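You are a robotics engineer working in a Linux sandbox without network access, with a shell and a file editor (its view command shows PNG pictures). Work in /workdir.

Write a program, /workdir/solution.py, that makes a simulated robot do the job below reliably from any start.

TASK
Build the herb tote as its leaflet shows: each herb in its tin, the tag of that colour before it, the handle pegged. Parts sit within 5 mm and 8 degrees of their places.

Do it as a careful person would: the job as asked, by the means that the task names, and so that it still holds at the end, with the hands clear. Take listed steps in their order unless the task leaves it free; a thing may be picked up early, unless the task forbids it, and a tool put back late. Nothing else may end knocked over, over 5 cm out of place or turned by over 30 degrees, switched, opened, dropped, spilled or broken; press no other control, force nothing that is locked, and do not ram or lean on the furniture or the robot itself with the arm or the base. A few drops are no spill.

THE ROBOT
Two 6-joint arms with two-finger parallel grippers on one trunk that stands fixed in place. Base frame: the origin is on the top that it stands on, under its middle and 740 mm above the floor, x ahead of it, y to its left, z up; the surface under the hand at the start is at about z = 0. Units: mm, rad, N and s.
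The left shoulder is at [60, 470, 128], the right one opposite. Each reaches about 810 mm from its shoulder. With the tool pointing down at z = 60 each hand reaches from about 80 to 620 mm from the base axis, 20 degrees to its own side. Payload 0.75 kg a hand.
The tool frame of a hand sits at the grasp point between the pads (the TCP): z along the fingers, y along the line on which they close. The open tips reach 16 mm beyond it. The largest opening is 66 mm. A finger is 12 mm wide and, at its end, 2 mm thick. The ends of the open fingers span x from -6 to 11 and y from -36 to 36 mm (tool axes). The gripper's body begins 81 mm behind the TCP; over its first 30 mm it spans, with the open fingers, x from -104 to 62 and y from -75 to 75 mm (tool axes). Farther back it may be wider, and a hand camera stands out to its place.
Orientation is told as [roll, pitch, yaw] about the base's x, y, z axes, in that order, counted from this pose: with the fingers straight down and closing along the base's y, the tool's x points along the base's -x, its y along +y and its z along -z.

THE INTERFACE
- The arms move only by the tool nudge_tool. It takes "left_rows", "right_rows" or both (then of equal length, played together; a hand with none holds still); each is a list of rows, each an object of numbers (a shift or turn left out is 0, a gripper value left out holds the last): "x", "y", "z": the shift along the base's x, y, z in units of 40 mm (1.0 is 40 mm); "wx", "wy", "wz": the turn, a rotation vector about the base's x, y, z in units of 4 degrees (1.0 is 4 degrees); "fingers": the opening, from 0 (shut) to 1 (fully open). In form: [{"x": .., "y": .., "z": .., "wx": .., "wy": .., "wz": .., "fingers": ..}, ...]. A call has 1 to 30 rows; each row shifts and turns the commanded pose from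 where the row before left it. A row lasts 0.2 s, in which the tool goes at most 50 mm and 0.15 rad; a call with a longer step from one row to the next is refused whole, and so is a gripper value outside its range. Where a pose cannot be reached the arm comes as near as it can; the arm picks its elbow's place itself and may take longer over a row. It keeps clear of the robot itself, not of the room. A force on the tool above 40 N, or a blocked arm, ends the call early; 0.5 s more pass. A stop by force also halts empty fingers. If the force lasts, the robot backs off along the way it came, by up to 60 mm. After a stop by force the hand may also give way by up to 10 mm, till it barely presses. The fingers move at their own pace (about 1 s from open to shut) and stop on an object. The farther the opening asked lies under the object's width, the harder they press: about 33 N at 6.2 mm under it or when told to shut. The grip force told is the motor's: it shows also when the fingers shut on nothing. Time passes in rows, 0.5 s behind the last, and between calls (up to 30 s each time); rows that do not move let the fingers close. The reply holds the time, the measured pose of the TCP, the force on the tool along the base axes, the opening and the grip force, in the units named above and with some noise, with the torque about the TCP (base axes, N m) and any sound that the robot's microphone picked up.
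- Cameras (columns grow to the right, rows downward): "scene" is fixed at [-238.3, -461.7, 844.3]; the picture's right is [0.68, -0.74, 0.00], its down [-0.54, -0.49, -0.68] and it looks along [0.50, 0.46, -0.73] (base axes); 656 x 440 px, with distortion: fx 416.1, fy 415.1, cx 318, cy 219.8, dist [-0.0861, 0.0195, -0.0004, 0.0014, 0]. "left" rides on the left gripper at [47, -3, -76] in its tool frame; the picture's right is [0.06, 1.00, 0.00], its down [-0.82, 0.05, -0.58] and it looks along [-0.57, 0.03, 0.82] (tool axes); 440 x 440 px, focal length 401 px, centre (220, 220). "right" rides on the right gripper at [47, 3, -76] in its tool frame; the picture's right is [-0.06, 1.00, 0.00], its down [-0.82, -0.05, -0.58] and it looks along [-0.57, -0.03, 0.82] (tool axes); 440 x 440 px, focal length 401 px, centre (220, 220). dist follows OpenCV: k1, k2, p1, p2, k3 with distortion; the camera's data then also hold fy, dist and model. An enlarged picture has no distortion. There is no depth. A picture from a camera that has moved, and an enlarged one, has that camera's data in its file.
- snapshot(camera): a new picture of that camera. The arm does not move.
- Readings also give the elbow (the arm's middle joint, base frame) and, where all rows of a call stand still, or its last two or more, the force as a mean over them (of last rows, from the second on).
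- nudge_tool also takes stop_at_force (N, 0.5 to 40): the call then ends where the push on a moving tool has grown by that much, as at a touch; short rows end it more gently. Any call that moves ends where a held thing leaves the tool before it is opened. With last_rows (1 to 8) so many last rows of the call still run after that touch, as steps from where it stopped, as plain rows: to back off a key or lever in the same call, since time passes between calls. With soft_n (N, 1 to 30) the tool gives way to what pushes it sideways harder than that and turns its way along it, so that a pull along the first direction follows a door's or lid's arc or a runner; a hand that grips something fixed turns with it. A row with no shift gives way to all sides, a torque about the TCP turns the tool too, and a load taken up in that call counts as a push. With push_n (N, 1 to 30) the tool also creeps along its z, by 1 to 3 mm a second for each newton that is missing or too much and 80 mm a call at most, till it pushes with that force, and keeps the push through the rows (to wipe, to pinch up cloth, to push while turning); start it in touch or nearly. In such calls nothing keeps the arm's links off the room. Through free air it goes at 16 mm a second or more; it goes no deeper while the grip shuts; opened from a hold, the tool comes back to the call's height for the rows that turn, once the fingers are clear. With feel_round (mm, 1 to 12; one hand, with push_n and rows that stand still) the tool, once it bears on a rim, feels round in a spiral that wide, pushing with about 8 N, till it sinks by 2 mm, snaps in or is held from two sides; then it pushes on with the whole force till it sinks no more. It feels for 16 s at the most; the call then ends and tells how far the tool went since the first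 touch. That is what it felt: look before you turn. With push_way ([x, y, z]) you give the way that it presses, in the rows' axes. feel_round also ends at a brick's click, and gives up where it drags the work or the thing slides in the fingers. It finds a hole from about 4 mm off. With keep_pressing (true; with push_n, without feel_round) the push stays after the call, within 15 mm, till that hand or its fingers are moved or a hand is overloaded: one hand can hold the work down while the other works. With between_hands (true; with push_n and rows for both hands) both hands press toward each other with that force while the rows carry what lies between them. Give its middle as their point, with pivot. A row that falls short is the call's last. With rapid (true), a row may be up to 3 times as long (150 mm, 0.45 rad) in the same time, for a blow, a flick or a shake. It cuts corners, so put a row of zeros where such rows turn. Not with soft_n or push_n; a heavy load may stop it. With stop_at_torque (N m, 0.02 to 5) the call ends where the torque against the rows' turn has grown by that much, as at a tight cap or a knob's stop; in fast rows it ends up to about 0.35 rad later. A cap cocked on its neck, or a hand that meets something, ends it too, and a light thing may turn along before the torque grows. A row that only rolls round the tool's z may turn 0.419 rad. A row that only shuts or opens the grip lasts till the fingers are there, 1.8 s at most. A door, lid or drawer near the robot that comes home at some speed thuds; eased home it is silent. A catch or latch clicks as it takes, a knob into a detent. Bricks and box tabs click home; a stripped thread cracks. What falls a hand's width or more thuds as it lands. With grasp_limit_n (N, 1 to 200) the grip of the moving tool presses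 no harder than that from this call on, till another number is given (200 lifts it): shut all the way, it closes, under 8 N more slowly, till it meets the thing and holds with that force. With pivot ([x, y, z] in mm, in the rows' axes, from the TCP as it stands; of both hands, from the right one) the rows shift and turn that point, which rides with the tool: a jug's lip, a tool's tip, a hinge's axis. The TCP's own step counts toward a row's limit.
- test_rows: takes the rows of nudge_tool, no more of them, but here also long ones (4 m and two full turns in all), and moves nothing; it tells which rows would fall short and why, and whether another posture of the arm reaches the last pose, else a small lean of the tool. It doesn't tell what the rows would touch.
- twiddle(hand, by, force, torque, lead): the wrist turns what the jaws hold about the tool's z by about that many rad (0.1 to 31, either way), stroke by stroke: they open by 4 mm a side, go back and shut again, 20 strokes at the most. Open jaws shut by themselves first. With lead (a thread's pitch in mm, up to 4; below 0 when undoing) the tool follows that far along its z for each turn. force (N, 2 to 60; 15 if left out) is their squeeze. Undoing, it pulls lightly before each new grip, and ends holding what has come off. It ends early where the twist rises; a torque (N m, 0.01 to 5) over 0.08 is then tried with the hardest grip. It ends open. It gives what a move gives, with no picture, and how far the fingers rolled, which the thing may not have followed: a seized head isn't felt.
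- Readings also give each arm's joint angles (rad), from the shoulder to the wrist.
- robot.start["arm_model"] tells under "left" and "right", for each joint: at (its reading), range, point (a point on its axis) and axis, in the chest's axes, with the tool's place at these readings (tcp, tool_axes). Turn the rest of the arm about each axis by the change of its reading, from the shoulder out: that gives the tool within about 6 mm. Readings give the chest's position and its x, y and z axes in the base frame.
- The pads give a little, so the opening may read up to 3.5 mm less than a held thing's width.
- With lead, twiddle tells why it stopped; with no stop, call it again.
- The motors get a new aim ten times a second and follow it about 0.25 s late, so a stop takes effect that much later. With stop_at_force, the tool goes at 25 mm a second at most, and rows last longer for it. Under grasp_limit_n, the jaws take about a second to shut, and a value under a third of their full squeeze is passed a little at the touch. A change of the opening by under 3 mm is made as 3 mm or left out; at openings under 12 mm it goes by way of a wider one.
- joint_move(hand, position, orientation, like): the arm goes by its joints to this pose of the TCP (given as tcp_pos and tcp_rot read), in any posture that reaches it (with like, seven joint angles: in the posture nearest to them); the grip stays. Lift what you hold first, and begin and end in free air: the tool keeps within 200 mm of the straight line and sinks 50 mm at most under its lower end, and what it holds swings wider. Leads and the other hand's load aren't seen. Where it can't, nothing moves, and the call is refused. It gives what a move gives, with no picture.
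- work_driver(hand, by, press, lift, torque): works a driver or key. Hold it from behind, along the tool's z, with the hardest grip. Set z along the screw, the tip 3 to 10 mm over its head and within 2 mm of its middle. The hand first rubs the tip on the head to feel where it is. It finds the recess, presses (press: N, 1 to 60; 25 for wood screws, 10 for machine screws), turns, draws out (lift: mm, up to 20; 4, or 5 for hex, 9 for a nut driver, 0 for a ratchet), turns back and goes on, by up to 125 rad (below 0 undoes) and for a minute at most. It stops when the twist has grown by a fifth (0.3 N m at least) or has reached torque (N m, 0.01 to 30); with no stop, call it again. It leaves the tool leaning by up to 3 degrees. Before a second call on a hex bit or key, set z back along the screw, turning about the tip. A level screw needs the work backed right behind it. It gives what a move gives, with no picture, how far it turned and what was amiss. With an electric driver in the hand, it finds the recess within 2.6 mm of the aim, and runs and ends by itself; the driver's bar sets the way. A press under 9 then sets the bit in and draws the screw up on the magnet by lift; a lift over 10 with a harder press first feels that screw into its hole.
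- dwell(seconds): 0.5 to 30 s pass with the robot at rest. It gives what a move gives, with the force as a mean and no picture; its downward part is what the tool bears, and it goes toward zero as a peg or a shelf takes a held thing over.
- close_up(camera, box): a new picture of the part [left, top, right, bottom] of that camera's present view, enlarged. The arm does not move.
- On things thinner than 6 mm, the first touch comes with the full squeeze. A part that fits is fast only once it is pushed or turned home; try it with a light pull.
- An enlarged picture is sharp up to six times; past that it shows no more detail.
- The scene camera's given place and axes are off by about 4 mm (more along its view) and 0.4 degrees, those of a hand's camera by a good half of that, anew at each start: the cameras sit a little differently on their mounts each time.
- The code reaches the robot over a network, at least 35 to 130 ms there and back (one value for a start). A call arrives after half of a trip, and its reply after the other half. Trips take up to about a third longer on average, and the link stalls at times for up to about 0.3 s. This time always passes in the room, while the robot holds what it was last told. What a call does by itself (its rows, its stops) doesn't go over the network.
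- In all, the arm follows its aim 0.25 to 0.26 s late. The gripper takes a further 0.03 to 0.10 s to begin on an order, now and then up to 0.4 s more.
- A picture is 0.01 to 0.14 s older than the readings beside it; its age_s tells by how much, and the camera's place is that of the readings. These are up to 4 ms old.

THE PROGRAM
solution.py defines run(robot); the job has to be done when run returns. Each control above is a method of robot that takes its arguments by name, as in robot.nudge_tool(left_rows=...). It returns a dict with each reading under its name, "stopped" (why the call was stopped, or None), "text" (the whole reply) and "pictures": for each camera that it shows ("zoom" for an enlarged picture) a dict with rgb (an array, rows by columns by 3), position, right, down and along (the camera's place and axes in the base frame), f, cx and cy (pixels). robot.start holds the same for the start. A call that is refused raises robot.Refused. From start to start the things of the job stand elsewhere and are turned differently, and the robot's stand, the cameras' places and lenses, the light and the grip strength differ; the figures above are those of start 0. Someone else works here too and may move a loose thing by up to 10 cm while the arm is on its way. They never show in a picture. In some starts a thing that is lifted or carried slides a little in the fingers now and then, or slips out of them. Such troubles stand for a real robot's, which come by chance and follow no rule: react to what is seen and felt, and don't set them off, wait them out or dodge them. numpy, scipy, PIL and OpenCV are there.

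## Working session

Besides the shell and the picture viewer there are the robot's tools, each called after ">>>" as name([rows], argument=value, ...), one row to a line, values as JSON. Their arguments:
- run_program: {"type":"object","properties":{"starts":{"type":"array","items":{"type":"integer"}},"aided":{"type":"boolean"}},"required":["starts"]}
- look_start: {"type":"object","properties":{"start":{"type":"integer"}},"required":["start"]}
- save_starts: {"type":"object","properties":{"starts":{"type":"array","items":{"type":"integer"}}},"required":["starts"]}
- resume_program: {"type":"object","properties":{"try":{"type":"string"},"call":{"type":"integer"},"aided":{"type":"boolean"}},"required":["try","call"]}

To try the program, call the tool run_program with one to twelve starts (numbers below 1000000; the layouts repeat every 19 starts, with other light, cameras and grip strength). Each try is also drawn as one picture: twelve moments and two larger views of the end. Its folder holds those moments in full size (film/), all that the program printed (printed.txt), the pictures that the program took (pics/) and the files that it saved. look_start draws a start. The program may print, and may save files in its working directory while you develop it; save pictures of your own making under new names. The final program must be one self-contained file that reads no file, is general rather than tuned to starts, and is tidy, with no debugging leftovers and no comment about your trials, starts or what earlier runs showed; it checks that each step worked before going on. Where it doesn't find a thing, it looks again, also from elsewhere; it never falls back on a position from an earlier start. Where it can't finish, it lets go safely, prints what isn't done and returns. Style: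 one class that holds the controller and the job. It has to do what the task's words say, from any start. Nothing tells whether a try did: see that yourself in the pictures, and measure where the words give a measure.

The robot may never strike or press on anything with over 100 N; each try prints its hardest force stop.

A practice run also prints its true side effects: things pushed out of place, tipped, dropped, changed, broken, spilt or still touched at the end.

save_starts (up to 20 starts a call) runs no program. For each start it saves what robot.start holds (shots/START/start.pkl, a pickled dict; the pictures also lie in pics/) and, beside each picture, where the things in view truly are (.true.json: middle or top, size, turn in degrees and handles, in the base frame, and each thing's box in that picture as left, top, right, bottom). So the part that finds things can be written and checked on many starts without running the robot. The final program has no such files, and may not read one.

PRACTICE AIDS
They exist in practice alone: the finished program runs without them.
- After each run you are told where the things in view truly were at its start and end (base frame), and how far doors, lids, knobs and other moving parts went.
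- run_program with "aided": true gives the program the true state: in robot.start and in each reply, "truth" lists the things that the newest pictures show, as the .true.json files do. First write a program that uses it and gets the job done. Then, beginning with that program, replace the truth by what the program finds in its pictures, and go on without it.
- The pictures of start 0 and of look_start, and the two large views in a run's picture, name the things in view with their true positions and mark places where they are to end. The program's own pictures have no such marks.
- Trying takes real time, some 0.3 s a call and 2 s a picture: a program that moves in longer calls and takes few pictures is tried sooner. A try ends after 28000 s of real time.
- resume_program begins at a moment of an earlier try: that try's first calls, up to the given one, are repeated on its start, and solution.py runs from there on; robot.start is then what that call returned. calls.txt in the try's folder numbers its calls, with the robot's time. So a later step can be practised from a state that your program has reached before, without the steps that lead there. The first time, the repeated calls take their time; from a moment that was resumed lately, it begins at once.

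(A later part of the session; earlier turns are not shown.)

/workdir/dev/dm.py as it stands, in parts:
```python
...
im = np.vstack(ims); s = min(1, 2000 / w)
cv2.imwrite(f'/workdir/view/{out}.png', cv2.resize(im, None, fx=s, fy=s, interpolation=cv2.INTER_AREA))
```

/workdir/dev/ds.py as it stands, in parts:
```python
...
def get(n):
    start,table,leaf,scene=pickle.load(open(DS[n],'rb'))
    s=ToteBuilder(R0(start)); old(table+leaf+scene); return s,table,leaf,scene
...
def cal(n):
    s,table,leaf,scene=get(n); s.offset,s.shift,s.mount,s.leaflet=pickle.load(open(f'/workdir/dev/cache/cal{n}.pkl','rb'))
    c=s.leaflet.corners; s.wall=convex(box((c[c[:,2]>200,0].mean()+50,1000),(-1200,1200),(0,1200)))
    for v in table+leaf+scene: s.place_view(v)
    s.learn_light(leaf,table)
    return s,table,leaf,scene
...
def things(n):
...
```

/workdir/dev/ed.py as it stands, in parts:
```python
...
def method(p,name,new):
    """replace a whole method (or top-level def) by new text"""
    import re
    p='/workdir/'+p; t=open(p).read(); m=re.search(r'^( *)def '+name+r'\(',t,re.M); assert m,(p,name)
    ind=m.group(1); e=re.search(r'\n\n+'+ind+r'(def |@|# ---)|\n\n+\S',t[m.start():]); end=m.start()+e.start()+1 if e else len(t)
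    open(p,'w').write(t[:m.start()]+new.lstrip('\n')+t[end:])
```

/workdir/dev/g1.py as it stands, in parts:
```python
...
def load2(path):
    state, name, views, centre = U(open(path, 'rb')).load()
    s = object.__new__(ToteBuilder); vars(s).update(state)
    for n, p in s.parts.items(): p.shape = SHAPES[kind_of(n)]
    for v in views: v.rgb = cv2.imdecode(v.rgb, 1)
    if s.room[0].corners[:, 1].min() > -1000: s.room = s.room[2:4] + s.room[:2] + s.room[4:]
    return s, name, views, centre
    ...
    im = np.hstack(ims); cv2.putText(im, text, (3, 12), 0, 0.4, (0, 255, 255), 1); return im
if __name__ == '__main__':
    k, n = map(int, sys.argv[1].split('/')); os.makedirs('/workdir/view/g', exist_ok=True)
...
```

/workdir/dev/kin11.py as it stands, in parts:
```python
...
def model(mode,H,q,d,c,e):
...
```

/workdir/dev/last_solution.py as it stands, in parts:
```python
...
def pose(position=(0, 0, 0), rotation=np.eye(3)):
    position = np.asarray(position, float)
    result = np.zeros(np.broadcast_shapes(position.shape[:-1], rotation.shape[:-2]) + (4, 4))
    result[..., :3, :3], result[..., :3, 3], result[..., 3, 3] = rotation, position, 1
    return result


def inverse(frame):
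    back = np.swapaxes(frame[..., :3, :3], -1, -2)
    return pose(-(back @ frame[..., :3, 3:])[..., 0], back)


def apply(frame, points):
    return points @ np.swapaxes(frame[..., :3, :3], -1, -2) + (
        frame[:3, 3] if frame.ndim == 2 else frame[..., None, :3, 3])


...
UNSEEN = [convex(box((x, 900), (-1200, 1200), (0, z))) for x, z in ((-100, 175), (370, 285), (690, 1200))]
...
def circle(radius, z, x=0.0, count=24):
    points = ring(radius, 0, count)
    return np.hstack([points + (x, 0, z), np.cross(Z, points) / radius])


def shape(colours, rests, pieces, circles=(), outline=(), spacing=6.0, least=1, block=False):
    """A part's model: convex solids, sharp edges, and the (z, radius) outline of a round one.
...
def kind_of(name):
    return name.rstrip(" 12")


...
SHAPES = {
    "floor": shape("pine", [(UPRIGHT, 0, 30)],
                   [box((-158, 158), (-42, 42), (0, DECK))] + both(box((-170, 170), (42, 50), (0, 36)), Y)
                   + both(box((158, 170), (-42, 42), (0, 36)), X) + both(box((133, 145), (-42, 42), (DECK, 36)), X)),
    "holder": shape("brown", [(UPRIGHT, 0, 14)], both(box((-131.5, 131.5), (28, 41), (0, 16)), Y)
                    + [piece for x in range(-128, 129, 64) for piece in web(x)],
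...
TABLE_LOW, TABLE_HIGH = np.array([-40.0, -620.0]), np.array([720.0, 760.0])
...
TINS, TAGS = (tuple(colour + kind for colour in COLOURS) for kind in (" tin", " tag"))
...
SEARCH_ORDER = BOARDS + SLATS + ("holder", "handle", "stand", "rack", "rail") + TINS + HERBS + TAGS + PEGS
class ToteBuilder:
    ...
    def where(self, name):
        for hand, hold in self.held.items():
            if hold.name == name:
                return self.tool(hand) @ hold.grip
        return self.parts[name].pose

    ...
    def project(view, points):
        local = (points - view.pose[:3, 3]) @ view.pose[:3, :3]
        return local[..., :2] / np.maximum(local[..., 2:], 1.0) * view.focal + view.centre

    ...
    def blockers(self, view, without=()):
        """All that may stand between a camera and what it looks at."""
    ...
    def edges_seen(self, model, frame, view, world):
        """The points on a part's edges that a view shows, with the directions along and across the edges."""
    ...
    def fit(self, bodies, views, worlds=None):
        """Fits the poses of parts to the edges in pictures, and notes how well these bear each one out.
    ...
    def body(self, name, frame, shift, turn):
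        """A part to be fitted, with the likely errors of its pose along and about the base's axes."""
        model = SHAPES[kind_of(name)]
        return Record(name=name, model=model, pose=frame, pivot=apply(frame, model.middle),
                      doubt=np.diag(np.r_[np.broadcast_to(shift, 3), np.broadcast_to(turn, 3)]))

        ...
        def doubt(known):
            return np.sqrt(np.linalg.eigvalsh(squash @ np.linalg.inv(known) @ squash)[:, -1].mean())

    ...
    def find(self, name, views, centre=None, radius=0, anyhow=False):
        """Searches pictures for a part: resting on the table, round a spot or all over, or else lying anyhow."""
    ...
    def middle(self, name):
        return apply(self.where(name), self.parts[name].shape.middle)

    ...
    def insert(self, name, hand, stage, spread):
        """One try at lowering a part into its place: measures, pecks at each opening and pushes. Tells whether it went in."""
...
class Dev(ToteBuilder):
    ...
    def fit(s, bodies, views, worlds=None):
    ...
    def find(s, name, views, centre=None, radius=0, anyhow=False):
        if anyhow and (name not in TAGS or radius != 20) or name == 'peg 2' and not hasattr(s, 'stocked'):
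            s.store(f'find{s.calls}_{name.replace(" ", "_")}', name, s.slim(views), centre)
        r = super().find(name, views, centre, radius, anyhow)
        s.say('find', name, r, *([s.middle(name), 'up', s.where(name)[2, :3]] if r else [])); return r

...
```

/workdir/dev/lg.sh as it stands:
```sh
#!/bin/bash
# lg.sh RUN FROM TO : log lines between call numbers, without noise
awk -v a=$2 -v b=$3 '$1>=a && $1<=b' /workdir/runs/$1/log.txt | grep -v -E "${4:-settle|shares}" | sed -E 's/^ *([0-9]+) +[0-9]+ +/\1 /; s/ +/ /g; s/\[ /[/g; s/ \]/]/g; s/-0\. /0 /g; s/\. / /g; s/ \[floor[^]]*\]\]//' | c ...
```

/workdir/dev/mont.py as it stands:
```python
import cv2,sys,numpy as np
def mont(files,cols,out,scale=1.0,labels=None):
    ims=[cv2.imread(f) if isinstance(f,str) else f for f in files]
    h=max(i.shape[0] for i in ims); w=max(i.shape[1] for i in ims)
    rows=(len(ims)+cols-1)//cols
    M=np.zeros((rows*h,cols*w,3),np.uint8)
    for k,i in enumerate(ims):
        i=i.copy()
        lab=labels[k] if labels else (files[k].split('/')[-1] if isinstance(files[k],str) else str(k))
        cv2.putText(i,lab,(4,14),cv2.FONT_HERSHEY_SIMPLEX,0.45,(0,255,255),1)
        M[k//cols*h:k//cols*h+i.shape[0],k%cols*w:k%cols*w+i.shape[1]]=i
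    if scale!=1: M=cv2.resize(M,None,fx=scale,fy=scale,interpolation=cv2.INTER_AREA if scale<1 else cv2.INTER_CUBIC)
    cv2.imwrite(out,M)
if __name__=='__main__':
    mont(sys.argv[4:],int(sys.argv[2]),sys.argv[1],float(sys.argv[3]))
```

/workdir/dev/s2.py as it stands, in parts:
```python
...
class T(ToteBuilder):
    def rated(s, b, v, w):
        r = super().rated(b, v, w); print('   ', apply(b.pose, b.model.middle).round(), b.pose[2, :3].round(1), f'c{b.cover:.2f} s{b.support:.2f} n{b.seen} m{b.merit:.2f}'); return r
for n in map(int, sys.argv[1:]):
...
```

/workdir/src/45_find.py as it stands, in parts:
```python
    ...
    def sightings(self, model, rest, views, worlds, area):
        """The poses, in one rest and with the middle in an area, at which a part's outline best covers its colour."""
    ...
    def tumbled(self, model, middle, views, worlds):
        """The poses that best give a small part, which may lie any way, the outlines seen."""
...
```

```bash
cd /workdir; cat src/35_survey.py | sed -n 1,139p; cat src/47_fallen.py
```

```text
    # ---------------------------------------------------------------- first look and calibration

    def rest(self, hand):
        """Takes an empty hand out of the way."""
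        if hand not in self.held and np.abs(self.joints(hand) - REST[hand]).max() > 0.1:
            self.travel(hand, REST[hand])

    def rise(self):
        """Brings both hands from their start to above all that may stand on the table."""
        for hand in HANDS:
            raised = self.joints(hand) + np.outer(np.arange(0.1, 0.7, 0.05), [0, -1, 0.1, 0, 0.4, 0])
            high = self.tool(hand, raised)[:, 2, 3] > 335
            self.follow(hand, [raised[high.argmax() if high.any() else -1]])
        self.room = list(UNSEEN)
        for hand in HANDS:
            self.rest(hand)

    def table_pictures(self, scatter=0.0):
        """Pictures of the whole table: from above by both hands, and by the fixed camera in enlarged windows."""
        views = []
        for hand in HANDS:
            world, balls = self.obstacles(hand), hand_balls(FULL_OPENING)
            spots = SURVEY * [1, SIDE[hand], 1, 1, SIDE[hand]] + scatter * self.random.uniform(-1, 1, SURVEY.shape)
            for spot in spots:
                q = self.aiming(hand, spot[:3], np.r_[spot[3:], 0], np.radians(np.arange(-180, 180, 10)))
                q = q[(self.leeway(hand, q) > 0.03) & (self.clearance(hand, q, world, balls) > 15)]
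                if len(q) and self.travel(hand, q[np.argmin(np.abs(q - self.joints(hand)) @ SWING)]):
                    views.append(self.look(hand))
            self.rest(hand)
        patch = box((-165, 165), (-125, 125), (0, 60))
        views += [self.look_at("scene", patch + (x, y, 0)) for x in (190, 520) for y in range(-400, 700, 250)]
        return [view for view in views if view]

    def leaflet_pictures(self):
        views = []
        for hand in HANDS:
            for q in self.leaflet_postures(hand, self.obstacles(hand), hand_balls(FULL_OPENING)):
                if self.travel(hand, q):
                    views.append(self.look(hand, (45, 45, 395, 395)))
            self.rest(hand)
        return views + [view for view in [self.look_at("scene", LEAFLET_ZONE + box((-80, 80), (-260, 300), (-130, 130)))] if view]

    def leaflet_postures(self, hand, world, balls, count=10):
        """Postures, as unlike as can be, in which the hand's camera faces the leaflet."""
        eyes = self.random.uniform((100, -450, 280), (560, 500, 620), (9000, 3))
        away = np.linalg.norm(eyes - LEAFLET_ZONE, axis=1)
        eyes = eyes[(away > 330) & (away < 560) & (unit(eyes - LEAFLET_ZONE) @ LEAFLET_FACING > 0.68)]
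        q = self.aiming(hand, eyes, LEAFLET_ZONE, self.random.uniform(-np.pi, np.pi, len(eyes)))
        q = q[(self.leeway(hand, q) > 0.08) & (q[:, 4] > 0.6) & (np.abs(q[:, 2] - 1.55) < 0.8)][:500]
        q = q[self.clearance(hand, q, world, balls) > 20]
        chosen = [q[0]]
        while len(chosen) <= count:
            distance = np.linalg.norm((q[:, None] - chosen) * [1.5, 1.5, 1.2, 1, 1.2, 0.6], axis=-1)
            chosen.append(q[distance.min(1).argmax()])
        chosen, tour = chosen[1:], [self.joints(hand)]
        while chosen:
            tour.append(chosen.pop(np.argmin(np.abs(chosen - tour[-1]) @ SWING)))
        return tour[1:]

    def leaflet_matches(self, views):
        """Spots of the leaflet's print that show in two pictures: both pictures' numbers, both pixels."""
        sift, matcher, rows = cv2.SIFT_create(900), cv2.BFMatcher(), []
        found = [sift.detectAndCompute(cv2.cvtColor(view.rgb, cv2.COLOR_RGB2GRAY), None) for view in views]
        for a, b in itertools.combinations([k for k, (spots, _) in enumerate(found) if len(spots) > 30], 2):
            pixels = np.array([found[a][0][best.queryIdx].pt + found[b][0][best.trainIdx].pt
                               for best, second in matcher.knnMatch(found[a][1], found[b][1], k=2)
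                               if best.distance < 0.75 * second.distance])
            if len(pixels) >= 25:
                agree = np.flatnonzero(cv2.findHomography(pixels[:, :2], pixels[:, 2:], cv2.RANSAC, 1.2)[1])
                if len(agree) >= 20:
                    rows += [np.r_[a, b, pair - 0.25] for pair in pixels[self.random.permutation(agree)[:25]]]
        return np.array(rows).reshape(-1, 6)

    def calibrate(self, views):
        """Finds the joints' offsets, the cameras' mounts and the leaflet, from pictures of its flat print."""
        matches = self.leaflet_matches(views)
        if len(matches) < 500:
            return False
        first, second = matches[:, :2].T.astype(int)
        focal, centre = np.array([[view.focal] for view in views]), np.array([view.centre for view in views])
        sights = np.c_[(matches[:, 2:4] - centre[first]) / focal[first], np.ones(len(first))]
        on_hand = np.repeat([4.0, 0.004], 3)
        spread = np.r_[np.full(12, 0.03), on_hand, on_hand, 1.7 * on_hand, 200, 0.5, 0.5,
                       np.full(6, 5.0), np.full(3 * len(views), 0.002)]

        def misses(scaled):
            values = scaled * spread
            self.offset = dict(zip(HANDS, values[:12].reshape(2, 6)))
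            self.shift = dict(zip(HANDS, values[33:39].reshape(2, 3)))
            for camera, step in zip(HANDS + ("scene",), values[12:30].reshape(3, 6)):
                self.mount[camera] = moved(self.given_mount[camera], step)
            for view in views:
                self.place_view(view)
            frames = np.array([view.pose for view in views])
            eyes, axes = frames[:, :3, 3], spin(values[39:].reshape(-1, 3)) @ frames[:, :3, :3]
            facing = spin(np.r_[0, values[31:33]]) @ LEAFLET_FACING
            rays = np.einsum("nij,nj->ni", axes[first], sights)
            depth = ((LEAFLET_ZONE - eyes[first]) @ facing + values[30]) / (rays @ facing)
            spots = eyes[first] + rays * depth[:, None]
            local = np.einsum("nji,nj->ni", axes[second], spots - eyes[second])
            pixels = local[:, :2] / local[:, 2:] * focal[second] + centre[second]
            return np.r_[(pixels - matches[:, 4:]).ravel() / 0.8, scaled], spots, facing

        scaled = np.zeros(len(spread))
        for turn in range(7):
            miss = misses(scaled)[0]
            slope = np.array([misses(scaled + 1e-4 * along)[0] - miss for along in np.eye(len(scaled))]) / 1e-4
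            slope[33:39, :2 * len(matches)] *= turn > 2
            weight = np.where(np.arange(len(miss)) < 2 * len(matches), 1 / (1 + (turn > 1) * miss ** 2 / 4), 1)
            scaled = scaled - np.linalg.solve((slope * weight) @ slope.T, slope @ (weight * miss))
        miss, spots, facing = misses(scaled)
        across = unit(np.cross(Z, facing))
        up = np.cross(facing, across)
        foot = spots.mean(0) - up * spots[:, 2].mean() / up[2]
        foot += across * np.percentile((spots - foot) @ across, (0.3, 99.7)).mean()
        sheet = foot + box((-222, 222), (0, 303), (2,)) @ np.array([across, up, facing])
        self.leaflet = convex(np.vstack([sheet, sheet[1::2] * [1, 1, 0] - 60 * facing * [1, 1, 0]]))
        self.wall = convex(box((sheet[1::2, 0].mean() + 50, 1000), (-1200, 1200), (0, 1200)))
        for hand in HANDS:
            change = self.motors(hand, self.told[hand]) - self.read[hand]
            self.read[hand], self.aim[hand] = self.read[hand] + change, self.aim[hand] + change
        return np.median(np.abs(miss)) < 1

    def level(self, views):
        """Shifts each arm and the fixed camera so that all see the tote's floor at one place, flat on the table."""
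        floor = self.parts["floor"]
        across = unit(floor.pose[:3, 1] * [1, 1, 0]) * np.sign(floor.pose[:2, 1] @ floor.pose[:2, 3])
        floor.pose = pose(floor.pose[:3, 3] * [1, 1, 0], np.c_[np.cross(across, Z), across, Z])
        for camera in self.mount:
            own, body = [view for view in views if view.camera == camera], self.body("floor", floor.pose, 2.5, 0.005)
            self.fit([body], own)
            if body.support > 0.45 and body.seen > 100:
                change = floor.pose[:3, 3] - body.pose[:3, 3]
                if camera in HANDS:
                    self.shoulder[camera] = self.shoulder[camera] + change
                else:
                    self.mount[camera] = pose(change @ own[0].given[:3, :3]) @ self.mount[camera]
        for view in views:
            self.place_view(view)

    # ---------------------------------------------------------------- finding a part that has fallen

    def presence(self, name, views):
        """For a grid above the table: how strongly pictures tell for a part's being at each spot, or against it.

        Its colour counts for little in front of a known thing of like colour.
        """
        colours = SHAPES[kind_of(name)].colours
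        family = set(WOODS if set(WOODS).intersection(colours) else colours)
        unlike = [other for other, part in self.parts.items() if other == name or not family.intersection(part.shape.colours)]
        like = gather(self.part_solids(unlike) + [("room", np.eye(4), solid) for solid in self.room[len(OUTSKIRTS):]])
        size = tuple(((TABLE_HIGH - TABLE_LOW) / VOXEL).astype(int) + 1)
        sums = np.zeros((2, int(300 / VOXEL)) + size[::-1], np.float32)
        for view in views:
            spots, eye = self.spots_seen(view, 3, 0), view.pose[:3, 3]
            known, alike = (burial(world, eye, spots.reshape(-1, 3), -1.5).reshape(spots.shape[:2])
                            for world in (self.blockers(view, [name]), like))
            alike = (alike > 0) | ((spots[..., :2] < TABLE_LOW) | (spots[..., :2] > TABLE_HIGH)).any(-1)
            ground, alike = (cv2.resize(np.float32(picture), view.size, interpolation=cv2.INTER_NEAREST)
                             for picture in (known * eye[2], alike))
            signs = np.where(self.shows(view, colours), 1 - 0.6 * alike, -1)
            for level in range(min(sums.shape[1], int(eye[2] / VOXEL) - 8)):
                corner = np.r_[TABLE_LOW, VOXEL * (level + 0.5)]
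                clear = np.float32(ground < corner[2])
                sums[:, level] += [self.from_above(view, picture, corner, VOXEL, size) for picture in (signs * clear, clear)]
        return (sums[0] / (sums[1] + 2)).transpose(2, 1, 0)

    @staticmethod
    def filling(model, frames, presence):
        """How well a part fills out its presence at some poses."""
        def mean_at(points):
            spots = (apply(frames, points) - np.r_[TABLE_LOW, VOXEL / 2]) / VOXEL
            return map_coordinates(presence, np.moveaxis(spots, -1, 0), order=1, mode="nearest")

        halo = model.core + 14 * unit(np.random.default_rng(0).normal(size=model.core.shape))
        sunk = np.maximum(-apply(frames, model.corners)[..., 2].min(-1) - 1, 0)
        return (mean_at(model.core).mean(-1) - 0.3 * np.maximum(mean_at(halo[depth_in(model.solids, halo) < -5]), 0).mean(-1)
                - 0.03 * sunk - 4e-4 * apply(frames, model.middle[None])[..., 0, 2])

    def hunches(self, model, presence):
        """A few unlike poses, each lying any way, at which a part fills out its presence."""
        spots = np.argwhere(presence > max(0.1, 0.4 * presence.max()))
        if len(spots) < 3:
            return []
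        odds = presence[tuple(spots.T)].astype(float) ** 3
        ends = np.r_[TABLE_LOW, VOXEL / 2] + VOXEL * self.random.choice(spots, (4000, 12), p=odds / odds.sum())
        apart = np.linalg.norm(ends - ends[:, :1], axis=-1)
        first, second = ends[:, 0], ends[np.arange(4000), np.where(apart < model.size.max(), apart, 0).argmax(1)]
        along = unit(second - first + self.random.normal(size=(4000, 3)))
        across = unit(np.cross(along, self.random.normal(size=(4000, 3))))
        axes = np.roll(np.stack([along, across, np.cross(along, across)], -1), model.size.argmax(), -1)
        frames, steps = pose((first + second) / 2, axes), self.likely_steps(model)
        for shake in (2, 1.5, 1, 0.7, 0.4, 0):
            frames = frames[np.argsort(-self.filling(model, frames @ pose(-model.middle), presence))[:1500]]
            marks = frames[:, :3, 2:3] if len(model.outline) else frames[:, :3, :3] * model.size / model.size.max()
            marks = np.c_[frames[:, :3, 3] / 15, (marks @ marks.transpose(0, 2, 1)).reshape(-1, 9) * 3]
            leaders = []
            while len(leaders) < 12 and len(frames):
                unlike = np.linalg.norm(marks - marks[0], axis=1) > 1
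                leaders, frames, marks = leaders + [frames[0]], frames[unlike], marks[unlike]
            shaken = moved(np.eye(4), shake * steps * self.random.normal(size=(150, 6)) * np.linspace(0, 1, 150)[:, None])
            frames = (np.array(leaders)[:, None] @ shaken).reshape(-1, 4, 4)
        return np.array(leaders[:5]) @ pose(-model.middle)

    @staticmethod
    def likely_steps(model):
        """By how much a hunch may be off, along and about a part's own axes."""
        levers = np.sqrt(model.size @ model.size - model.size ** 2) / 2
        return np.r_[2.5 + 6 * (model.size > 200), np.minimum(5 / levers, 0.3)]

    def rummage(self, name, views):
        """The best fit of a part that may lie any way and on anything, or None."""
        model, presence, bodies = SHAPES[kind_of(name)], self.presence(name, views), []
        worlds = [self.blockers(view, [name]) for view in views]
        for number, frame in enumerate(self.hunches(model, presence)):
            middle = apply(frame, model.middle)
            if name in TAGS:
                tries = [self.body(name, each, 1.5, 0.08) for each in self.tumbled(model, middle, views, worlds)[:6 * (number < 1)]]
            else:
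                tries = [self.body(name, each, 0, 0) for each in self.likenesses(name, frame)[:8 if number < 3 else 2]]
                for body in tries:
                    body.doubt = np.kron(np.eye(2), body.pose[:3, :3]) * self.likely_steps(model)
            if name in TINS + HERBS:
                tries.append(self.body(name, pose(middle - model.middle), 8, 0.04))
            for body in tries:
                self.fit([body], views, [worlds])
                body.cover = max(self.filling(model, body.pose, presence), 0) + 0.25
                bodies.append(self.rated(body, views, worlds))
        return max(bodies, key=lambda body: body.merit, default=None)

    @staticmethod
    def likenesses(name, frame):
        """A pose, and those in which the part looks much the same from afar."""
        middle = SHAPES[kind_of(name)].middle
        eighths = {"slat": (0, 4, 1, 2, 3, 5, 6, 7), "handle": (0, 2, 1, 3), "holder": (4 * (frame[2, 2] < 0),)}
        return frame @ pose(middle, about(X, np.pi / 4 * np.array(eighths.get(kind_of(name), (0, 4))))) @ pose(-middle)
```

```bash
cd /workdir/dev; cat > s3.py <<'E'
"""Offline: repeat the survey search on a run's dumped views. s3.py RUN_startS name..."""
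from g1 import *
class T(ToteBuilder):
    def rated(s, b, v, w):
        r = super().rated(b, v, w); print('   ', apply(b.pose, b.model.middle).round(), b.pose[2, :3].round(1), 'yaw', np.degrees(np.arctan2(b.pose[1,0], b.pose[0,0])).round(), f'c{b.cover:.2f} s{b.support:.2f} n{b.seen} m{b.merit:.2f}'); return r
if __name__ == '__main__':
    s, _, views, _ = load2(glob.glob(f'/workdir/runs/{sys.argv[1]}/dumps/find*peg_2.pkl')[0]); s.__class__ = T
    for name in SEARCH_ORDER[SEARCH_ORDER.index(sys.argv[2]):]: s.parts.pop(name, None)
    for name in sys.argv[2:]:
        print(name); print(s.find(name, views))
E
OMP_NUM_THREADS=1 python3 s3.py 028_start21 "board 1" "board 2"; OMP_NUM_THREADS=1 python3 s3.py 028_start28 handle; python3 - <<'E'
import sys; sys.path.insert(0,'/workdir/dev')
from g1 import *
s,_,views,_=load2('/workdir/runs/028_start21/dumps/find131_peg_2.pkl')
ims=[]
for v in views:
    p=s.project(v,np.array([469,377,110.]))
    if (p>-40).all() and (p<v.size+40).all() and apply(inverse(v.pose),np.array([469,377,110.]))[2]>0: ims.append(cv2.resize(v.rgb[...,::-1],None,fx=330/v.rgb.shape[0],fy=330/v.rgb.shape[0]))
im=np.hstack(ims); print(im.shape)
cv2.imwrite('/workdir/view/a.png',im)
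E
```

```text
board 1
    [473. 410. 116.] [ 0. -0.  1.] yaw 93.0 c0.42 s0.44 n1106 m0.06
    [473. 343. 116.] [ 0. -0.  1.] yaw 89.0 c0.41 s0.56 n1350 m0.10
    [472. 426. 115.] [-0. -0.  1.] yaw 72.0 c0.38 s0.19 n982 m-0.04
    [473. 351. 115.] [ 0. -0.  1.] yaw 105.0 c0.36 s0.25 n1351 m-0.02
    [417. 415. 115.] [-0.  0.  1.] yaw 62.0 c0.35 s0.21 n1224 m-0.03
    [467. 317. 114.] [-0.  0.  1.] yaw 59.0 c0.35 s0.23 n1239 m-0.02
    [525. 399. 115.] [0. 0. 1.] yaw 48.0 c0.32 s0.14 n912 m-0.05
    [491. 382. 115.] [0. 0. 1.] yaw 141.0 c0.31 s0.17 n1266 m-0.04
    [438. 389. 113.] [-0.  0.  1.] yaw 164.0 c0.30 s0.21 n1367 m-0.03
    [409. 361. 114.] [-0.  0.  1.] yaw 53.0 c0.29 s0.23 n1370 m-0.02
    [507. 387. 115.] [0. 0. 1.] yaw 23.0 c0.28 s0.24 n1120 m-0.02
    [456. 361. 113.] [-0.  0.  1.] yaw 174.0 c0.26 s0.20 n1378 m-0.03
    [550. 360.   6.] [-1.  0.  0.] yaw 43.0 c0.39 s0.17 n1535 m-0.05
    [549. 290.   4.] [-1.  0. -0.] yaw -23.0 c0.29 s0.15 n1499 m-0.04
    [469. 412.   5.] [-1. -0. -0.] yaw -43.0 c0.27 s0.14 n1696 m-0.04
    [670. 256.   6.] [-1. -0.  0.] yaw -30.0 c0.23 s0.09 n905 m-0.05
    [542. 341.   5.] [1. 0. 0.] yaw 126.0 c0.40 s0.14 n1612 m-0.06
    [556. 290.   5.] [ 1. -0. -0.] yaw -107.0 c0.32 s0.15 n1380 m-0.05
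    [646. 264.   5.] [ 1.  0. -0.] yaw 27.0 c0.27 s0.11 n1181 m-0.05
    [427. 373.   5.] [1. 0. 0.] yaw -71.0 c0.20 s0.16 n1741 m-0.03
True
board 2
    [473. 401. 116.] [ 0. -0.  1.] yaw 97.0 c0.42 s0.36 n1137 m0.02
    [472. 426. 115.] [-0. -0.  1.] yaw 73.0 c0.39 s0.19 n990 m-0.04
    [432. 409. 116.] [-0.  0.  1.] yaw 64.0 c0.38 s0.19 n1190 m-0.04
    [458. 355. 114.] [0. 0. 1.] yaw 90.0 c0.36 s0.28 n1245 m-0.01
    [500. 377. 117.] [0. 0. 1.] yaw 140.0 c0.34 s0.20 n878 m-0.03
    [548. 387. 115.] [0. 0. 1.] yaw 49.0 c0.32 s0.15 n898 m-0.05
    [512. 371. 116.] [ 0. -0.  1.] yaw 163.0 c0.28 s0.22 n817 m-0.02
    [435. 368. 116.] [ 0. -0.  1.] yaw 153.0 c0.28 s0.19 n1403 m-0.03
    [538. 358. 116.] [0. 0. 1.] yaw 91.0 c0.26 s0.18 n989 m-0.03
    [455. 364. 115.] [-0. -0.  1.] yaw 124.0 c0.24 s0.19 n1245 m-0.03
    [607. 324. 115.] [0. 0. 1.] yaw 48.0 c0.24 s0.10 n863 m-0.05
    [523. 369. 114.] [ 0. -0.  1.] yaw 76.0 c0.23 s0.18 n1031 m-0.03
    [513. 361.   7.] [-1. -0. -0.] yaw -22.0 c0.35 s0.18 n1418 m-0.04
    [637. 285.   7.] [-1.  0. -0.] yaw -59.0 c0.25 s0.11 n914 m-0.09
    [488. 439.   6.] [-1.  0. -0.] yaw -126.0 c0.24 s0.13 n1329 m-0.04
    [554. 421.   6.] [-1.  0. -0.] yaw 144.0 c0.22 s0.16 n1230 m-0.03
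    [536. 367.   6.] [1. 0. 0.] yaw 108.0 c0.37 s0.16 n1319 m-0.05
    [648. 276.   5.] [1. 0. 0.] yaw 146.0 c0.25 s0.12 n986 m-0.04
    [472. 340.   5.] [ 1. -0. -0.] yaw 157.0 c0.23 s0.17 n1368 m-0.03
    [427. 369.   6.] [ 1. -0.  0.] yaw 60.0 c0.19 s0.17 n1428 m-0.02
False
handle
    [515. 154.  22.] [0. 0. 1.] yaw 91.0 c0.59 s0.47 n2490 m0.10
    [302. 482.  22.] [0. 0. 1.] yaw 90.0 c0.43 s0.36 n1727 m0.02
    [361. 579.  26.] [-0. -0.  1.] yaw 90.0 c0.43 s0.34 n1824 m0.02
    [458. 257.  26.] [0. 0. 1.] yaw 93.0 c0.37 s0.30 n1965 m0.00
    [524. 153.   9.] [-0.  0.  1.] yaw 91.0 c0.78 s0.55 n2488 m0.19
    [370. 593.   6.] [-0. -0.  1.] yaw 90.0 c0.42 s0.37 n1861 m0.03
    [520. 334.   8.] [0. 0. 1.] yaw 92.0 c0.42 s0.33 n2128 m0.01
    [491. 150.   8.] [-0.  0.  1.] yaw 102.0 c0.39 s0.32 n2180 m0.01
True
(330, 4592, 3)
```

View /workdir/view/a.png

```text
read_image /workdir/view/a.png failed: ret.returncode=1, ret.stderr=b'convert: the picture is 4592x330 pixels; each side may be at most 4096\n'
```

```bash
cd /workdir/dev; cat > ov.py <<'E'
"""ov(s, name, pose, views): overlays of a model in all views that show it -> view/a.png"""
from g1 import *
def ov(s, name, P, views, out='a', px=330, cols=6, worlds=True):
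    m = SHAPES[kind_of(name)]; mid = apply(P, m.middle); ims = []
    for v in views:
        c = s.project(v, mid); d = apply(inverse(v.pose), mid)[2]
        if d < 0 or (c < -40).any() or (c > v.size + 40).any(): continue
        r = 0.65 * m.size.max() * v.focal / d + 8; k = px / 2 / r
        im = cv2.warpAffine(v.rgb[..., ::-1], np.array([[k, 0, px / 2 - k * c[0]], [0, k, px / 2 - k * c[1]]]), (px, px), flags=cv2.INTER_CUBIC); im = (255 * (im / 255) ** 0.75).astype(np.uint8)
        pts = s.edges_seen(m, P, v, s.blockers(v, [name]))[0]
        for p in (s.project(v, pts) - c) * k + px / 2: cv2.circle(im, (int(p[0]), int(p[1])), 1, (0, 0, 255), -1)
        cv2.putText(im, v.camera, (3, 12), 0, 0.4, (0, 255, 255), 1); ims.append(im)
    ims += [0 * ims[0]] * (-len(ims) % cols)
    cv2.imwrite(f'/workdir/view/{out}.png', np.vstack([np.hstack(ims[k:k + cols]) for k in range(0, len(ims), cols)]))
E
python3 - <<'E'
import sys; sys.path.insert(0,'/workdir/dev')
from ov import *
s,_,views,_=load2('/workdir/runs/028_start21/dumps/find131_peg_2.pkl')
P=pose((0,66,0))@s.where('board 1'); del s.parts['stand']
b=s.body('board 2',P,2,0.02); s.fit([b],views); print(apply(b.pose,b.model.middle),b.support,b.seen)
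ov(s,'board 2',b.pose,views,px=280)
E
```

```text
[472.91 407.99 115.85] 0.5771761298010195 1094
```

View /workdir/view/a.png

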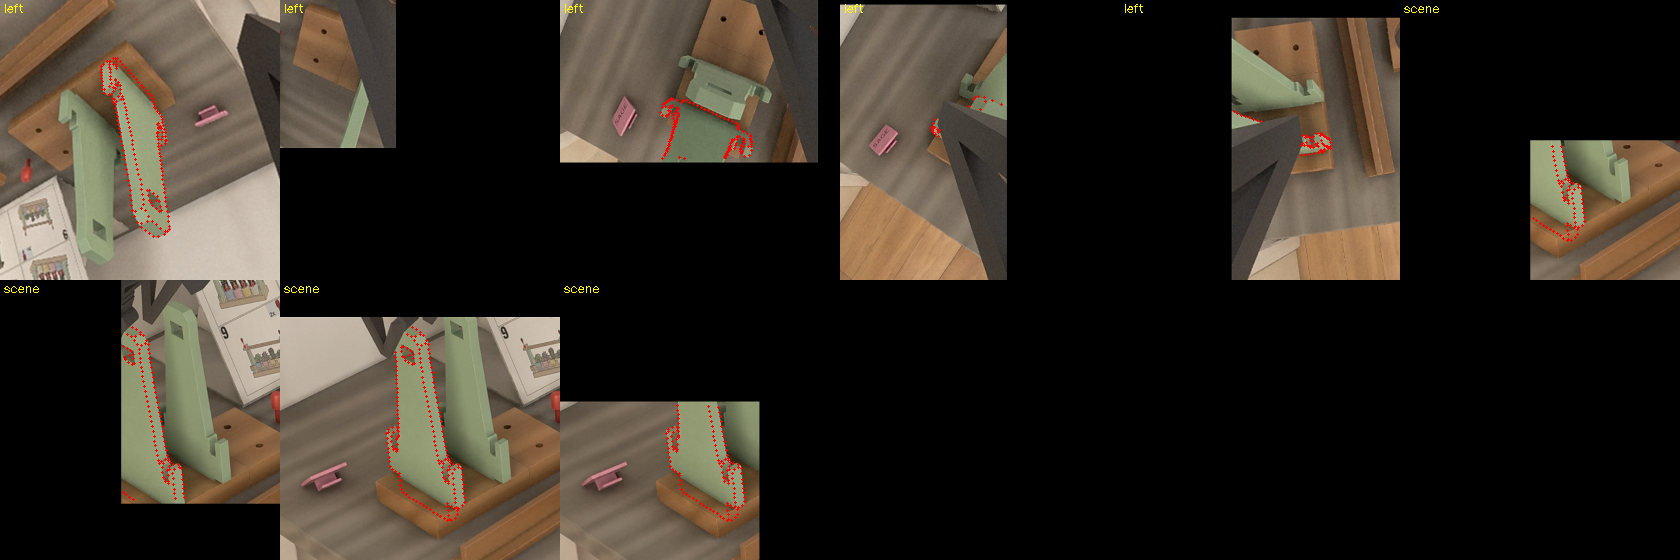

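```bash
cd /workdir; cat dev/ds.py | head -60; ls runs/*/dumps/find*peg_2.pkl | wc -l;  ls runs/*/dumps/find*peg_2.pkl | cut -d/ -f2 | paste -sd' '; cat dev/ed.py
```

```text
import sys,glob,pickle,json,time; sys.path.insert(0,'/workdir/dev')
from tote import *
from mont import mont
DS={int(d.split('start')[1].split('/')[0]):d for d in sorted(glob.glob('/workdir/runs/01[1-3]_start*/survey.pkl'))}
FULL=[5,21,22,23,27,28]+list(range(29,40))+[44]
class R0:
    Refused=KeyError
    def __init__(s,start): s.start=start
def old(V):
    for v in V:
        if v is not None and not hasattr(v,'told'): v.told={h:ToteBuilder.links(Record(shoulder=SHOULDER),h,v.read[h])[-1] for h in HANDS}
        if v is not None: v.size=np.array(v.rgb.shape[1::-1])
def get(n):
    start,table,leaf,scene=pickle.load(open(DS[n],'rb'))
    s=ToteBuilder(R0(start)); old(table+leaf+scene); return s,table,leaf,scene
def truth(n):
    T={}
    for f in glob.glob(f'/workdir/shots/{n%19}/pics/*.true.json'):
        for t in json.load(open(f))['things']: T[t['name']]=t
    return T
def bgr(v): return np.ascontiguousarray(v.rgb[...,::-1])
def cal(n):
    s,table,leaf,scene=get(n); s.offset,s.shift,s.mount,s.leaflet=pickle.load(open(f'/workdir/dev/cache/cal{n}.pkl','rb'))
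    c=s.leaflet.corners; s.wall=convex(box((c[c[:,2]>200,0].mean()+50,1000),(-1200,1200),(0,1200)))
    for v in table+leaf+scene: s.place_view(v)
    s.learn_light(leaf,table)
    return s,table,leaf,scene
np.set_printoptions(precision=2,suppress=True,linewidth=220)
NAMES={'pine tote floor':'floor','four-hole tin holder':'holder','green end board':'board','pine slat':'slat','tote handle':'handle','red wooden peg':'peg','basil plug':'basil','purple sage plug':'sage','chive plug':'chives'}
def things(n):
    out=[]
    for f in sorted(glob.glob(f'/workdir/shots/{n%19}/pics/*.true.json')):
        for t in json.load(open(f))['things']:
            if not any(o['name']==t['name'] and o['centre']==t['centre'] for o in out): out.append(t)
    for t in out:
        t['kind']=NAMES.get(t['name'],t['name'].replace(' herb','').replace(' plug',''))
        if t['kind'] in SHAPES: R=about(Z,np.radians(t['yaw'])); t['pose']=pose(np.array(t['centre'])-R@SHAPES[t['kind']].middle,R)
    return out
def body(name,model,P,sig):
    return Record(name=name,model=model,pose=P,pivot=apply(P,model.middle[None])[0],doubt=np.diag(np.array(sig,float)))
def draw(res,k,scale=1,crop=True):
    v=res.views[k]; im=cv2.resize(bgr(v),None,fx=scale,fy=scale,interpolation=cv2.INTER_CUBIC); m=res.marks.view==k
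    px=(ToteBuilder.project(v,res.marks.points[m])+.5)*scale
    for p,a in zip(px,res.agreement[m]): cv2.circle(im,tuple(int(c) for c in p),1,(0,255,0) if a>.3 else (0,0,255),-1)
    return im

LC=np.array([(110,110,110),(0,0,0),(255,255,255),(120,200,230),(30,80,160),(150,220,150),(0,0,255),(255,120,0),(200,130,255),(0,255,255),(20,40,70),(0,230,0),(140,0,110),(130,160,0),(255,0,255),(0,90,0),(120,255,255),(0,128,255)],np.uint8)
def crops(s,V,P,r_mm=55,size=120,n=8):
    P=np.array(P,float); out=[]
    for v in V:
        p=s.project(v,P)
        if (p>15).all() and (p<np.array(v.rgb.shape[1::-1])-15).all() and not hidden(s.blockers(v),v.pose[:3,3],P[None])[0]:
            r=int(r_mm*v.focal/np.linalg.norm(v.pose[:3,3]-P)); f=lambda im:cv2.resize(cv2.getRectSubPix(im,(2*r,2*r),p.round().astype(float)),(size,size))
            t=cv2.getRectSubPix(s.tones(v)[...,0],(5,5),p).mean()-s.light[tuple(((P[:2]-TABLE_LOW)//20).astype(int))]; c=[cv2.getRectSubPix(s.tones(v)[...,j].copy(),(5,5),p).mean() for j in (1,2)]
            im=np.hstack([f(bgr(v)),f(LC[s.labels(v)])]); cv2.putText(im,f'{t:.2f} {c[0]:.2f} {c[1]:.2f}',(30,size-5),0,.45,(0,255,0)); out.append(im)
    return (out+[np.zeros((size,2*size,3),np.uint8)]*n)[:n]
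def full(n):
    s,table,leaf,scene=cal(n); s.log=[]
    s.parts={k:Record(shape=SHAPES[kind_of(k)],pose=P) for k,P in pickle.load(open(f'/workdir/dev/cache/parts{n}.pkl','rb')).items()}
    return s,table+scene
13
028_start20 028_start21 028_start24 028_start26 028_start27 028_start28 028_start29 028_start31 028_start32 028_start33 028_start34 028_start34 028_start36
def sub(p,a,b):
    p='/workdir/'+p; t=open(p).read(); assert t.count(a)==1,(p,t.count(a),a); open(p,'w').write(t.replace(a,b))
def method(p,name,new):
    """replace a whole method (or top-level def) by new text"""
    import re
    p='/workdir/'+p; t=open(p).read(); m=re.search(r'^( *)def '+name+r'\(',t,re.M); assert m,(p,name)
    ind=m.group(1); e=re.search(r'\n\n+'+ind+r'(def |@|# ---)|\n\n+\S',t[m.start():]); end=m.start()+e.start()+1 if e else len(t)
    open(p,'w').write(t[:m.start()]+new.lstrip('\n')+t[end:])
```

```bash
cd /workdir; cp -r src dev/src_028; python3 - <<'E'
import sys; sys.path.insert(0,'dev')
from ed import *
method('src/45_find.py','search','''
    def search(self, name, views, area=(TABLE_LOW, TABLE_HIGH)):
        """The best fit of a part that rests somewhere in an area, or None."""
        def fitted(frame, cover):
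            breadth = np.ptp(apply(frame, model.corners)[:, :2], axis=0).max()
            body = self.body(name, frame, *((1.5, 0.08) if name in TAGS else ((4, 4, 2.5), (0.006, 0.006, 8 / breadth))))
            for axis in frame[:3, :3].T[(model.size > 100) & (np.abs(frame[2, :3]) < 0.5)][:1]:
                body.doubt[:3, :3] += 9 * np.outer(axis, axis)
            self.fit([body], views, [worlds])
            body.cover = cover
            return self.rated(body, views, worlds)

        model, bodies = SHAPES[kind_of(name)], []
        worlds = [self.blockers(view, [name] + self.built * (name == "floor")) for view in views]
        for rest in model.rests:
            for cover, seen_at in self.sightings(model, rest, views, worlds, area):
                if name in TAGS:
                    bodies += [fitted(frame, cover)
                               for frame in self.tumbled(model, apply(seen_at, model.middle), views, worlds)]
                else:
                    bodies.append(fitted(seen_at, cover))
                    if 0.3 < bodies[-1].support < 0.55:
                        bodies.append(fitted(bodies[-1].pose, cover))
                if any(body.merit > 0.15 and body.support > 0.6 for body in bodies):
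                    break
            if any(body.merit > 0.11 and body.support > 0.6 for body in bodies):
                break
        return max((body for body in bodies if body.merit > 0.02), key=lambda body: body.merit, default=None)
''')
E
python3 dev/build.py; cat > dev/s4.py <<'E'
"""Offline regression of the survey search on all dumped surveys. s4.py k/n seed [names]"""
from g1 import *
import ds, time
k, n = map(int, sys.argv[1].split('/')); seed = int(sys.argv[2]); only = sys.argv[3:]
files = sorted(glob.glob('/workdir/runs/*/dumps/find[12]??_peg_2.pkl'))
if os.environ.get('OLD'): files = ds.FULL
class T(ToteBuilder):
    def search(s, *a):
        s.last = super().search(*a); return s.last
for f in files[k::n]:
    if isinstance(f, int):
        s, table, leaf, scene = ds.cal(f); views = table + scene; st = f; s.fallen = {}; s.room = list(UNSEEN); s.find('floor', views)
    else:
        s, _, views, _ = load2(f); st = int(f.split('start')[1].split('/')[0])
    s.__class__ = T; s.random = np.random.default_rng(seed); TT = ds.things(st); out = []; t0 = time.time()
    for name in SEARCH_ORDER: s.parts.pop(name, None)
    for name in SEARCH_ORDER[:int(only[0]) if only else None]:
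        carried = {"stand": "board", "rack": "slat"}.get(name); spots = [s.middle(o) for o in s.parts if kind_of(o) == carried]
        ok = s.find(name, views, np.mean(spots, 0) if spots else None, 50); tr = [t for t in TT if t['kind'] == kind_of(name)]
        if not ok: out.append(f'MISS {name}'); continue
        if name == 'stand':
            e = np.linalg.norm((s.middle(name) - np.mean(spots, 0))[:2]); 
            if abs(e - 38) > 6: out.append(f'stand e{e:.0f}')
        if tr:
            t = min(tr, key=lambda t: np.linalg.norm(s.middle(name) - t['centre'])); e = np.linalg.norm(s.middle(name) - t['centre'])
            tilt = np.degrees(np.arccos(np.clip(s.where(name)[2, 2], -1, 1)))
            if e > 9 and (len(tr) > 1 or name[-1] not in '12') or abs(tilt - t['tilt']) > 25 and name not in TAGS: out.append(f'WRONG {name} e{e:.0f} t{tilt:.0f}/{t["tilt"]}')
        if s.last.support < 0.53: out.append(f'{name} s{s.last.support:.2f}')
    print(st, f'{time.time() - t0:.0f}s', ', '.join(out), flush=True)
E
cd dev; export OMP_NUM_THREADS=1; (python3 s4.py 0/2 1 > /tmp/o0 2>&1 &  python3 s4.py 1/2 1 > /tmp/o1 2>&1; wait; cat /tmp/o0 /tmp/o1)
```

```text
20 21s 
24 25s 
27 18s 
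29 21s 
32 25s 
34 17s 
21 25s 
26 18s 
28 24s 
31 25s 
33 20s 
36 17s 
```

```bash
cd /workdir/dev; export OMP_NUM_THREADS=1; (for s in 2 3; do python3 s4.py 0/2 $s 9; done > /tmp/o0 2>&1; OLD=1 python3 s4.py 0/2 1 >> /tmp/o0 2>&1 ) &  (for s in 2 3; do python3 s4.py 1/2 $s 9; done > /tmp/o1 2>&1; OLD=1 python3 s4.py 1/2 1 >> /tmp/o1 2>&1 ); wait; cat /tmp/o0 /tmp/o1 | paste -sd'|'
```

```text
20 11s |24 11s |27 9s |29 11s |32 15s |34 7s |20 11s |24 11s |27 10s |29 11s |32 16s |34 8s |5 26s board 1 s0.53|22 25s WRONG basil e10 t0/0|27 23s WRONG basil e9 t0/0, WRONG sage e9 t0/0, WRONG chives e9 t0/0|29 32s parsley s0.51|31 24s |33 23s |35 23s |37 20s |39 21s |21 15s |26 7s |28 11s |31 15s |33 7s |36 7s |21 15s |26 7s |28 11s |31 15s |33 7s |36 7s |21 27s |23 27s |28 22s |30 27s |32 26s |34 17s |36 16s |38 23s MISS white tin|44 22s 
```

```bash
cd /workdir; W=200 dev/lg.sh 028_start27 1340 1790 'settle|shares|peck|fingers|advance' | head -90
```

```text
1352 fit#149 srlll [yellow tag s0.65 n506 d[-1.2 -1.1 1.7 1.7 -0.9 0.2]] [slat 2 s0.71 n296 d[-1.3 -0.3 0.6 0 0.2 0.1]]
1352 line_up yellow tag = 3.50
1352 > insert yellow tag right 0.40
1363 fit#150 slrlll [yellow tag s0.71 n533 d[-0.1 0.3 0.8 -0.6 0 0.1]] [slat 2 s0.72 n266 d[0.3 0.2 0.4 0 0.4 -0.1]]
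1363 line_up yellow tag = 2.43
1369 fit#151 slr [yellow tag s0.72 n281 d[0.7 0.5 -1.2 -0.5 -0.2 -0.7]] [slat 2 s0.74 n129 d[0.1 0 -0.1 0 0 0.1]]
1375 fit#152 slr [yellow tag s0.70 n313 d[0 0.3 -0.6 0.3 0.2 0.5]] [slat 2 s0.74 n136 d[0.2 0.1 -0.2 0 0 -0.]]
1379 fit#153 slr [yellow tag s0.71 n300 d[0 -0.2 -0.2 -0.2 0 0.2]] [slat 2 s0.74 n140 d[-0.1 -0.1 -0.1 0 0 -0.1]]
1379 < insert True
1379 > let_go right
1382 > is_home yellow tag
1402 fit#154 slrrrrlll [yellow tag s0.76 n907 d[0.6 -2.1 1.1 1 -2.3 0.3]] [slat 2 s0.78 n469 d[-0.1 -0.1 -0.3 0 -0.3 0.]]
1402 misfit yellow tag = 2.59 0.04
1402 < is_home True
1402 CHECKPOINT yellow tag 1402
1402 > locate white tag
1414 find white tag False
1432 find white tag False
1470 JOINTS right [0.374, -0.517, 0.0, 1.71, 0.499, 1.784, 0.433] [0.321, -0.506, 1.709, 0.508, 1.798, 0.384]
1502 find white tag False
1502 TROUBLE white tag it was not found
1502 > locate white tag
1515 find white tag False
1533 find white tag False
1572 JOINTS right [0.237, -0.518, 0.0, 1.646, -0.059, 2.012, 1.34] [0.186, -0.505, 1.644, -0.06, 1.999, 1.288]
1611 find white tag False
1611 TROUBLE white tag it was not found
1611 > locate white tag
1623 find white tag False
1638 find white tag True [70.3 219.4 14.2] up [0 -0.5 0.9]
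1650 find white tag False
1650 misfit white tag = 348.18 2.72
1650 plan white tag give 0 (5.3, ['left w3 k0.0 at[-17 -2 13.] z[0.2 0 -1.]'])
1650 > pick white tag left 
1655 fit#155 l [white tag s0.81 n61 d[0.7 0.7 0.2 -0.7 0.2 -0.4]]
1658 fit#156 l [white tag s0.73 n91 d[0.1 0 -0.1 -0.4 0.8 -0.3]]
1663 > put white tag left
1668 JOINTS right [1.466, -0.682, 0.0, 2.096, -0.735, 1.422, -0.344] [1.411, -0.709, 2.116, -0.719, 1.39, -0.386]
1675 JOINTS right [0.454, -0.532, 0.0, 2.073, 0.791, 1.674, 0.182] [0.401, -0.522, 2.072, 0.787, 1.703, 0.138]
1676 fit#157 slrrr [white tag s0.58 n355 d[0.8 0.4 -0.2 -1.1 -0.1 0.5]] [slat 2 s0.74 n258 d[0 0.4 -0.1 0.1 0 0.]]
1676 line_up white tag = 2.72
1676 > insert white tag left 0.40
1677 JOINTS right [0.454, -0.534, 0.0, 2.075, 0.791, 1.674, 0.182] [0.4, -0.522, 2.074, 0.787, 1.703, 0.137]
1683 JOINTS right [1.623, -0.552, 0.0, 2.402, -0.424, 0.703, 1.192] [1.584, -0.581, 2.426, -0.394, 0.694, 1.139]
1685 JOINTS right [1.138, -0.661, 0.0, 2.211, 0.483, 0.787, 1.663] [1.075, -0.676, 2.226, 0.539, 0.818, 1.586]
1686 fit#158 slrrrr [white tag s0.65 n416 d[0.6 -1 2.2 0.8 -0.2 0.2]] [slat 2 s0.78 n326 d[0.1 0 -0.2 0 -0.1 0.1]]
1686 line_up white tag = 2.81
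1687 JOINTS right [1.138, -0.661, 0.0, 2.21, 0.483, 0.785, 1.663] [1.074, -0.677, 2.223, 0.538, 0.818, 1.589]
1688 JOINTS right [1.138, -0.663, 0.0, 2.21, 0.483, 0.785, 1.663] [1.073, -0.677, 2.223, 0.54, 0.818, 1.586]
1689 JOINTS right [1.138, -0.663, 0.0, 2.208, 0.483, 0.785, 1.663] [1.076, -0.676, 2.221, 0.537, 0.818, 1.589]
1690 JOINTS right [1.138, -0.663, 0.0, 2.208, 0.483, 0.785, 1.665] [1.077, -0.677, 2.221, 0.535, 0.816, 1.592]
1691 JOINTS right [1.138, -0.663, 0.0, 2.208, 0.483, 0.785, 1.665] [1.077, -0.677, 2.221, 0.536, 0.816, 1.593]
1692 JOINTS right [1.138, -0.663, 0.0, 2.208, 0.483, 0.785, 1.665] [1.077, -0.677, 2.221, 0.536, 0.815, 1.593]
1693 JOINTS right [1.138, -0.663, 0.0, 2.206, 0.483, 0.785, 1.665] [1.076, -0.677, 2.22, 0.538, 0.817, 1.589]
1694 JOINTS right [1.138, -0.663, 0.0, 2.206, 0.485, 0.785, 1.665] [1.076, -0.677, 2.219, 0.538, 0.817, 1.59]
1695 JOINTS right [1.138, -0.663, 0.0, 2.206, 0.485, 0.785, 1.665] [1.074, -0.678, 2.22, 0.539, 0.817, 1.589]
1696 JOINTS right [1.138, -0.663, 0.0, 2.206, 0.485, 0.785, 1.665] [1.074, -0.678, 2.219, 0.54, 0.818, 1.589]
1697 JOINTS right [1.138, -0.663, 0.0, 2.206, 0.485, 0.785, 1.665] [1.074, -0.678, 2.218, 0.539, 0.818, 1.589]
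1700 fit#159 slr [white tag s0.74 n172 d[-0.6 0.1 -1 -0.6 0.8 -0.7]] [slat 2 s0.77 n99 d[0.2 0.3 -0.4 -0.1 0 -0.]]
1701 JOINTS right [1.138, -0.665, 0.0, 2.204, 0.485, 0.785, 1.665] [1.076, -0.679, 2.219, 0.537, 0.815, 1.592]
1702 JOINTS right [1.138, -0.665, 0.0, 2.204, 0.485, 0.785, 1.665] [1.076, -0.679, 2.219, 0.537, 0.816, 1.592]
1705 fit#160 slr [white tag s0.75 n175 d[-0.1 0.3 -0.2 0 0.1 0.]] [slat 2 s0.74 n99 d[-0.1 0.5 0 0.1 -0.3 -0.1]]
1706 JOINTS right [1.138, -0.665, 0.0, 2.204, 0.485, 0.785, 1.665] [1.075, -0.68, 2.219, 0.54, 0.816, 1.589]
1709 fit#161 slr [white tag s0.73 n175 d[-0.1 0.1 0.2 0 0 -0.]] [slat 2 s0.75 n95 d[0.3 -0.7 -0.2 0 -0.2 -0.]]
1709 < insert True
1709 > let_go left
1710 JOINTS right [1.138, -0.665, 0.0, 2.204, 0.485, 0.784, 1.665] [1.074, -0.679, 2.218, 0.54, 0.817, 1.588]
1711 JOINTS right [1.138, -0.665, 0.0, 2.204, 0.485, 0.784, 1.665] [1.075, -0.679, 2.217, 0.538, 0.816, 1.59]
1712 JOINTS right [1.138, -0.665, 0.0, 2.204, 0.485, 0.784, 1.665] [1.075, -0.679, 2.217, 0.538, 0.816, 1.59]
1712 > is_home white tag
1721 fit#162 slrrr [white tag s0.74 n416 d[0.1 -3.1 2.2 1.4 -1.9 0.1]] [slat 2 s0.75 n287 d[-0.9 0.2 0.5 0.1 0 0.]]
1721 misfit white tag = 3.86 0.04
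1721 < is_home False
1721 TROUBLE white tag it did not come to rest in its place
1721 > locate white tag
1724 fit#163 slr [white tag s0.75 n230 d[-0.1 0.1 0 0 0.2 -0.5]]
1724 misfit white tag = 3.76 0.04
1724 > is_home white tag
1729 fit#164 slrr [white tag s0.75 n332 d[0.1 -0.1 0 0 0.2 0.6]] [slat 2 s0.75 n224 d[-0.4 0.6 0.4 0.1 0 -0.2]]
1729 misfit white tag = 4.38 0.03
1729 < is_home False
1729 TROUBLE white tag it did not come to rest in its place
1729 > locate white tag
1732 fit#165 slr [white tag s0.78 n244 d[-0.2 -0.1 0.7 -0.4 0.5 0.5]]
1732 misfit white tag = 4.69 0.03
1732 plan white tag give 0 (2.5, ['right w3 k0.0 at[0 -2 15.] z[0 0 -1.]'])
1732 > pick white tag right 
1739 fit#166 r [white tag s0.64 n95 d[0.8 -1.2 0 -0.6 1.1 1.]]
1741 fit#167 r [white tag s0.62 n116 d[-0.2 -0.8 0.5 0.5 1.1 0.1]]
1748 > put white tag right
```

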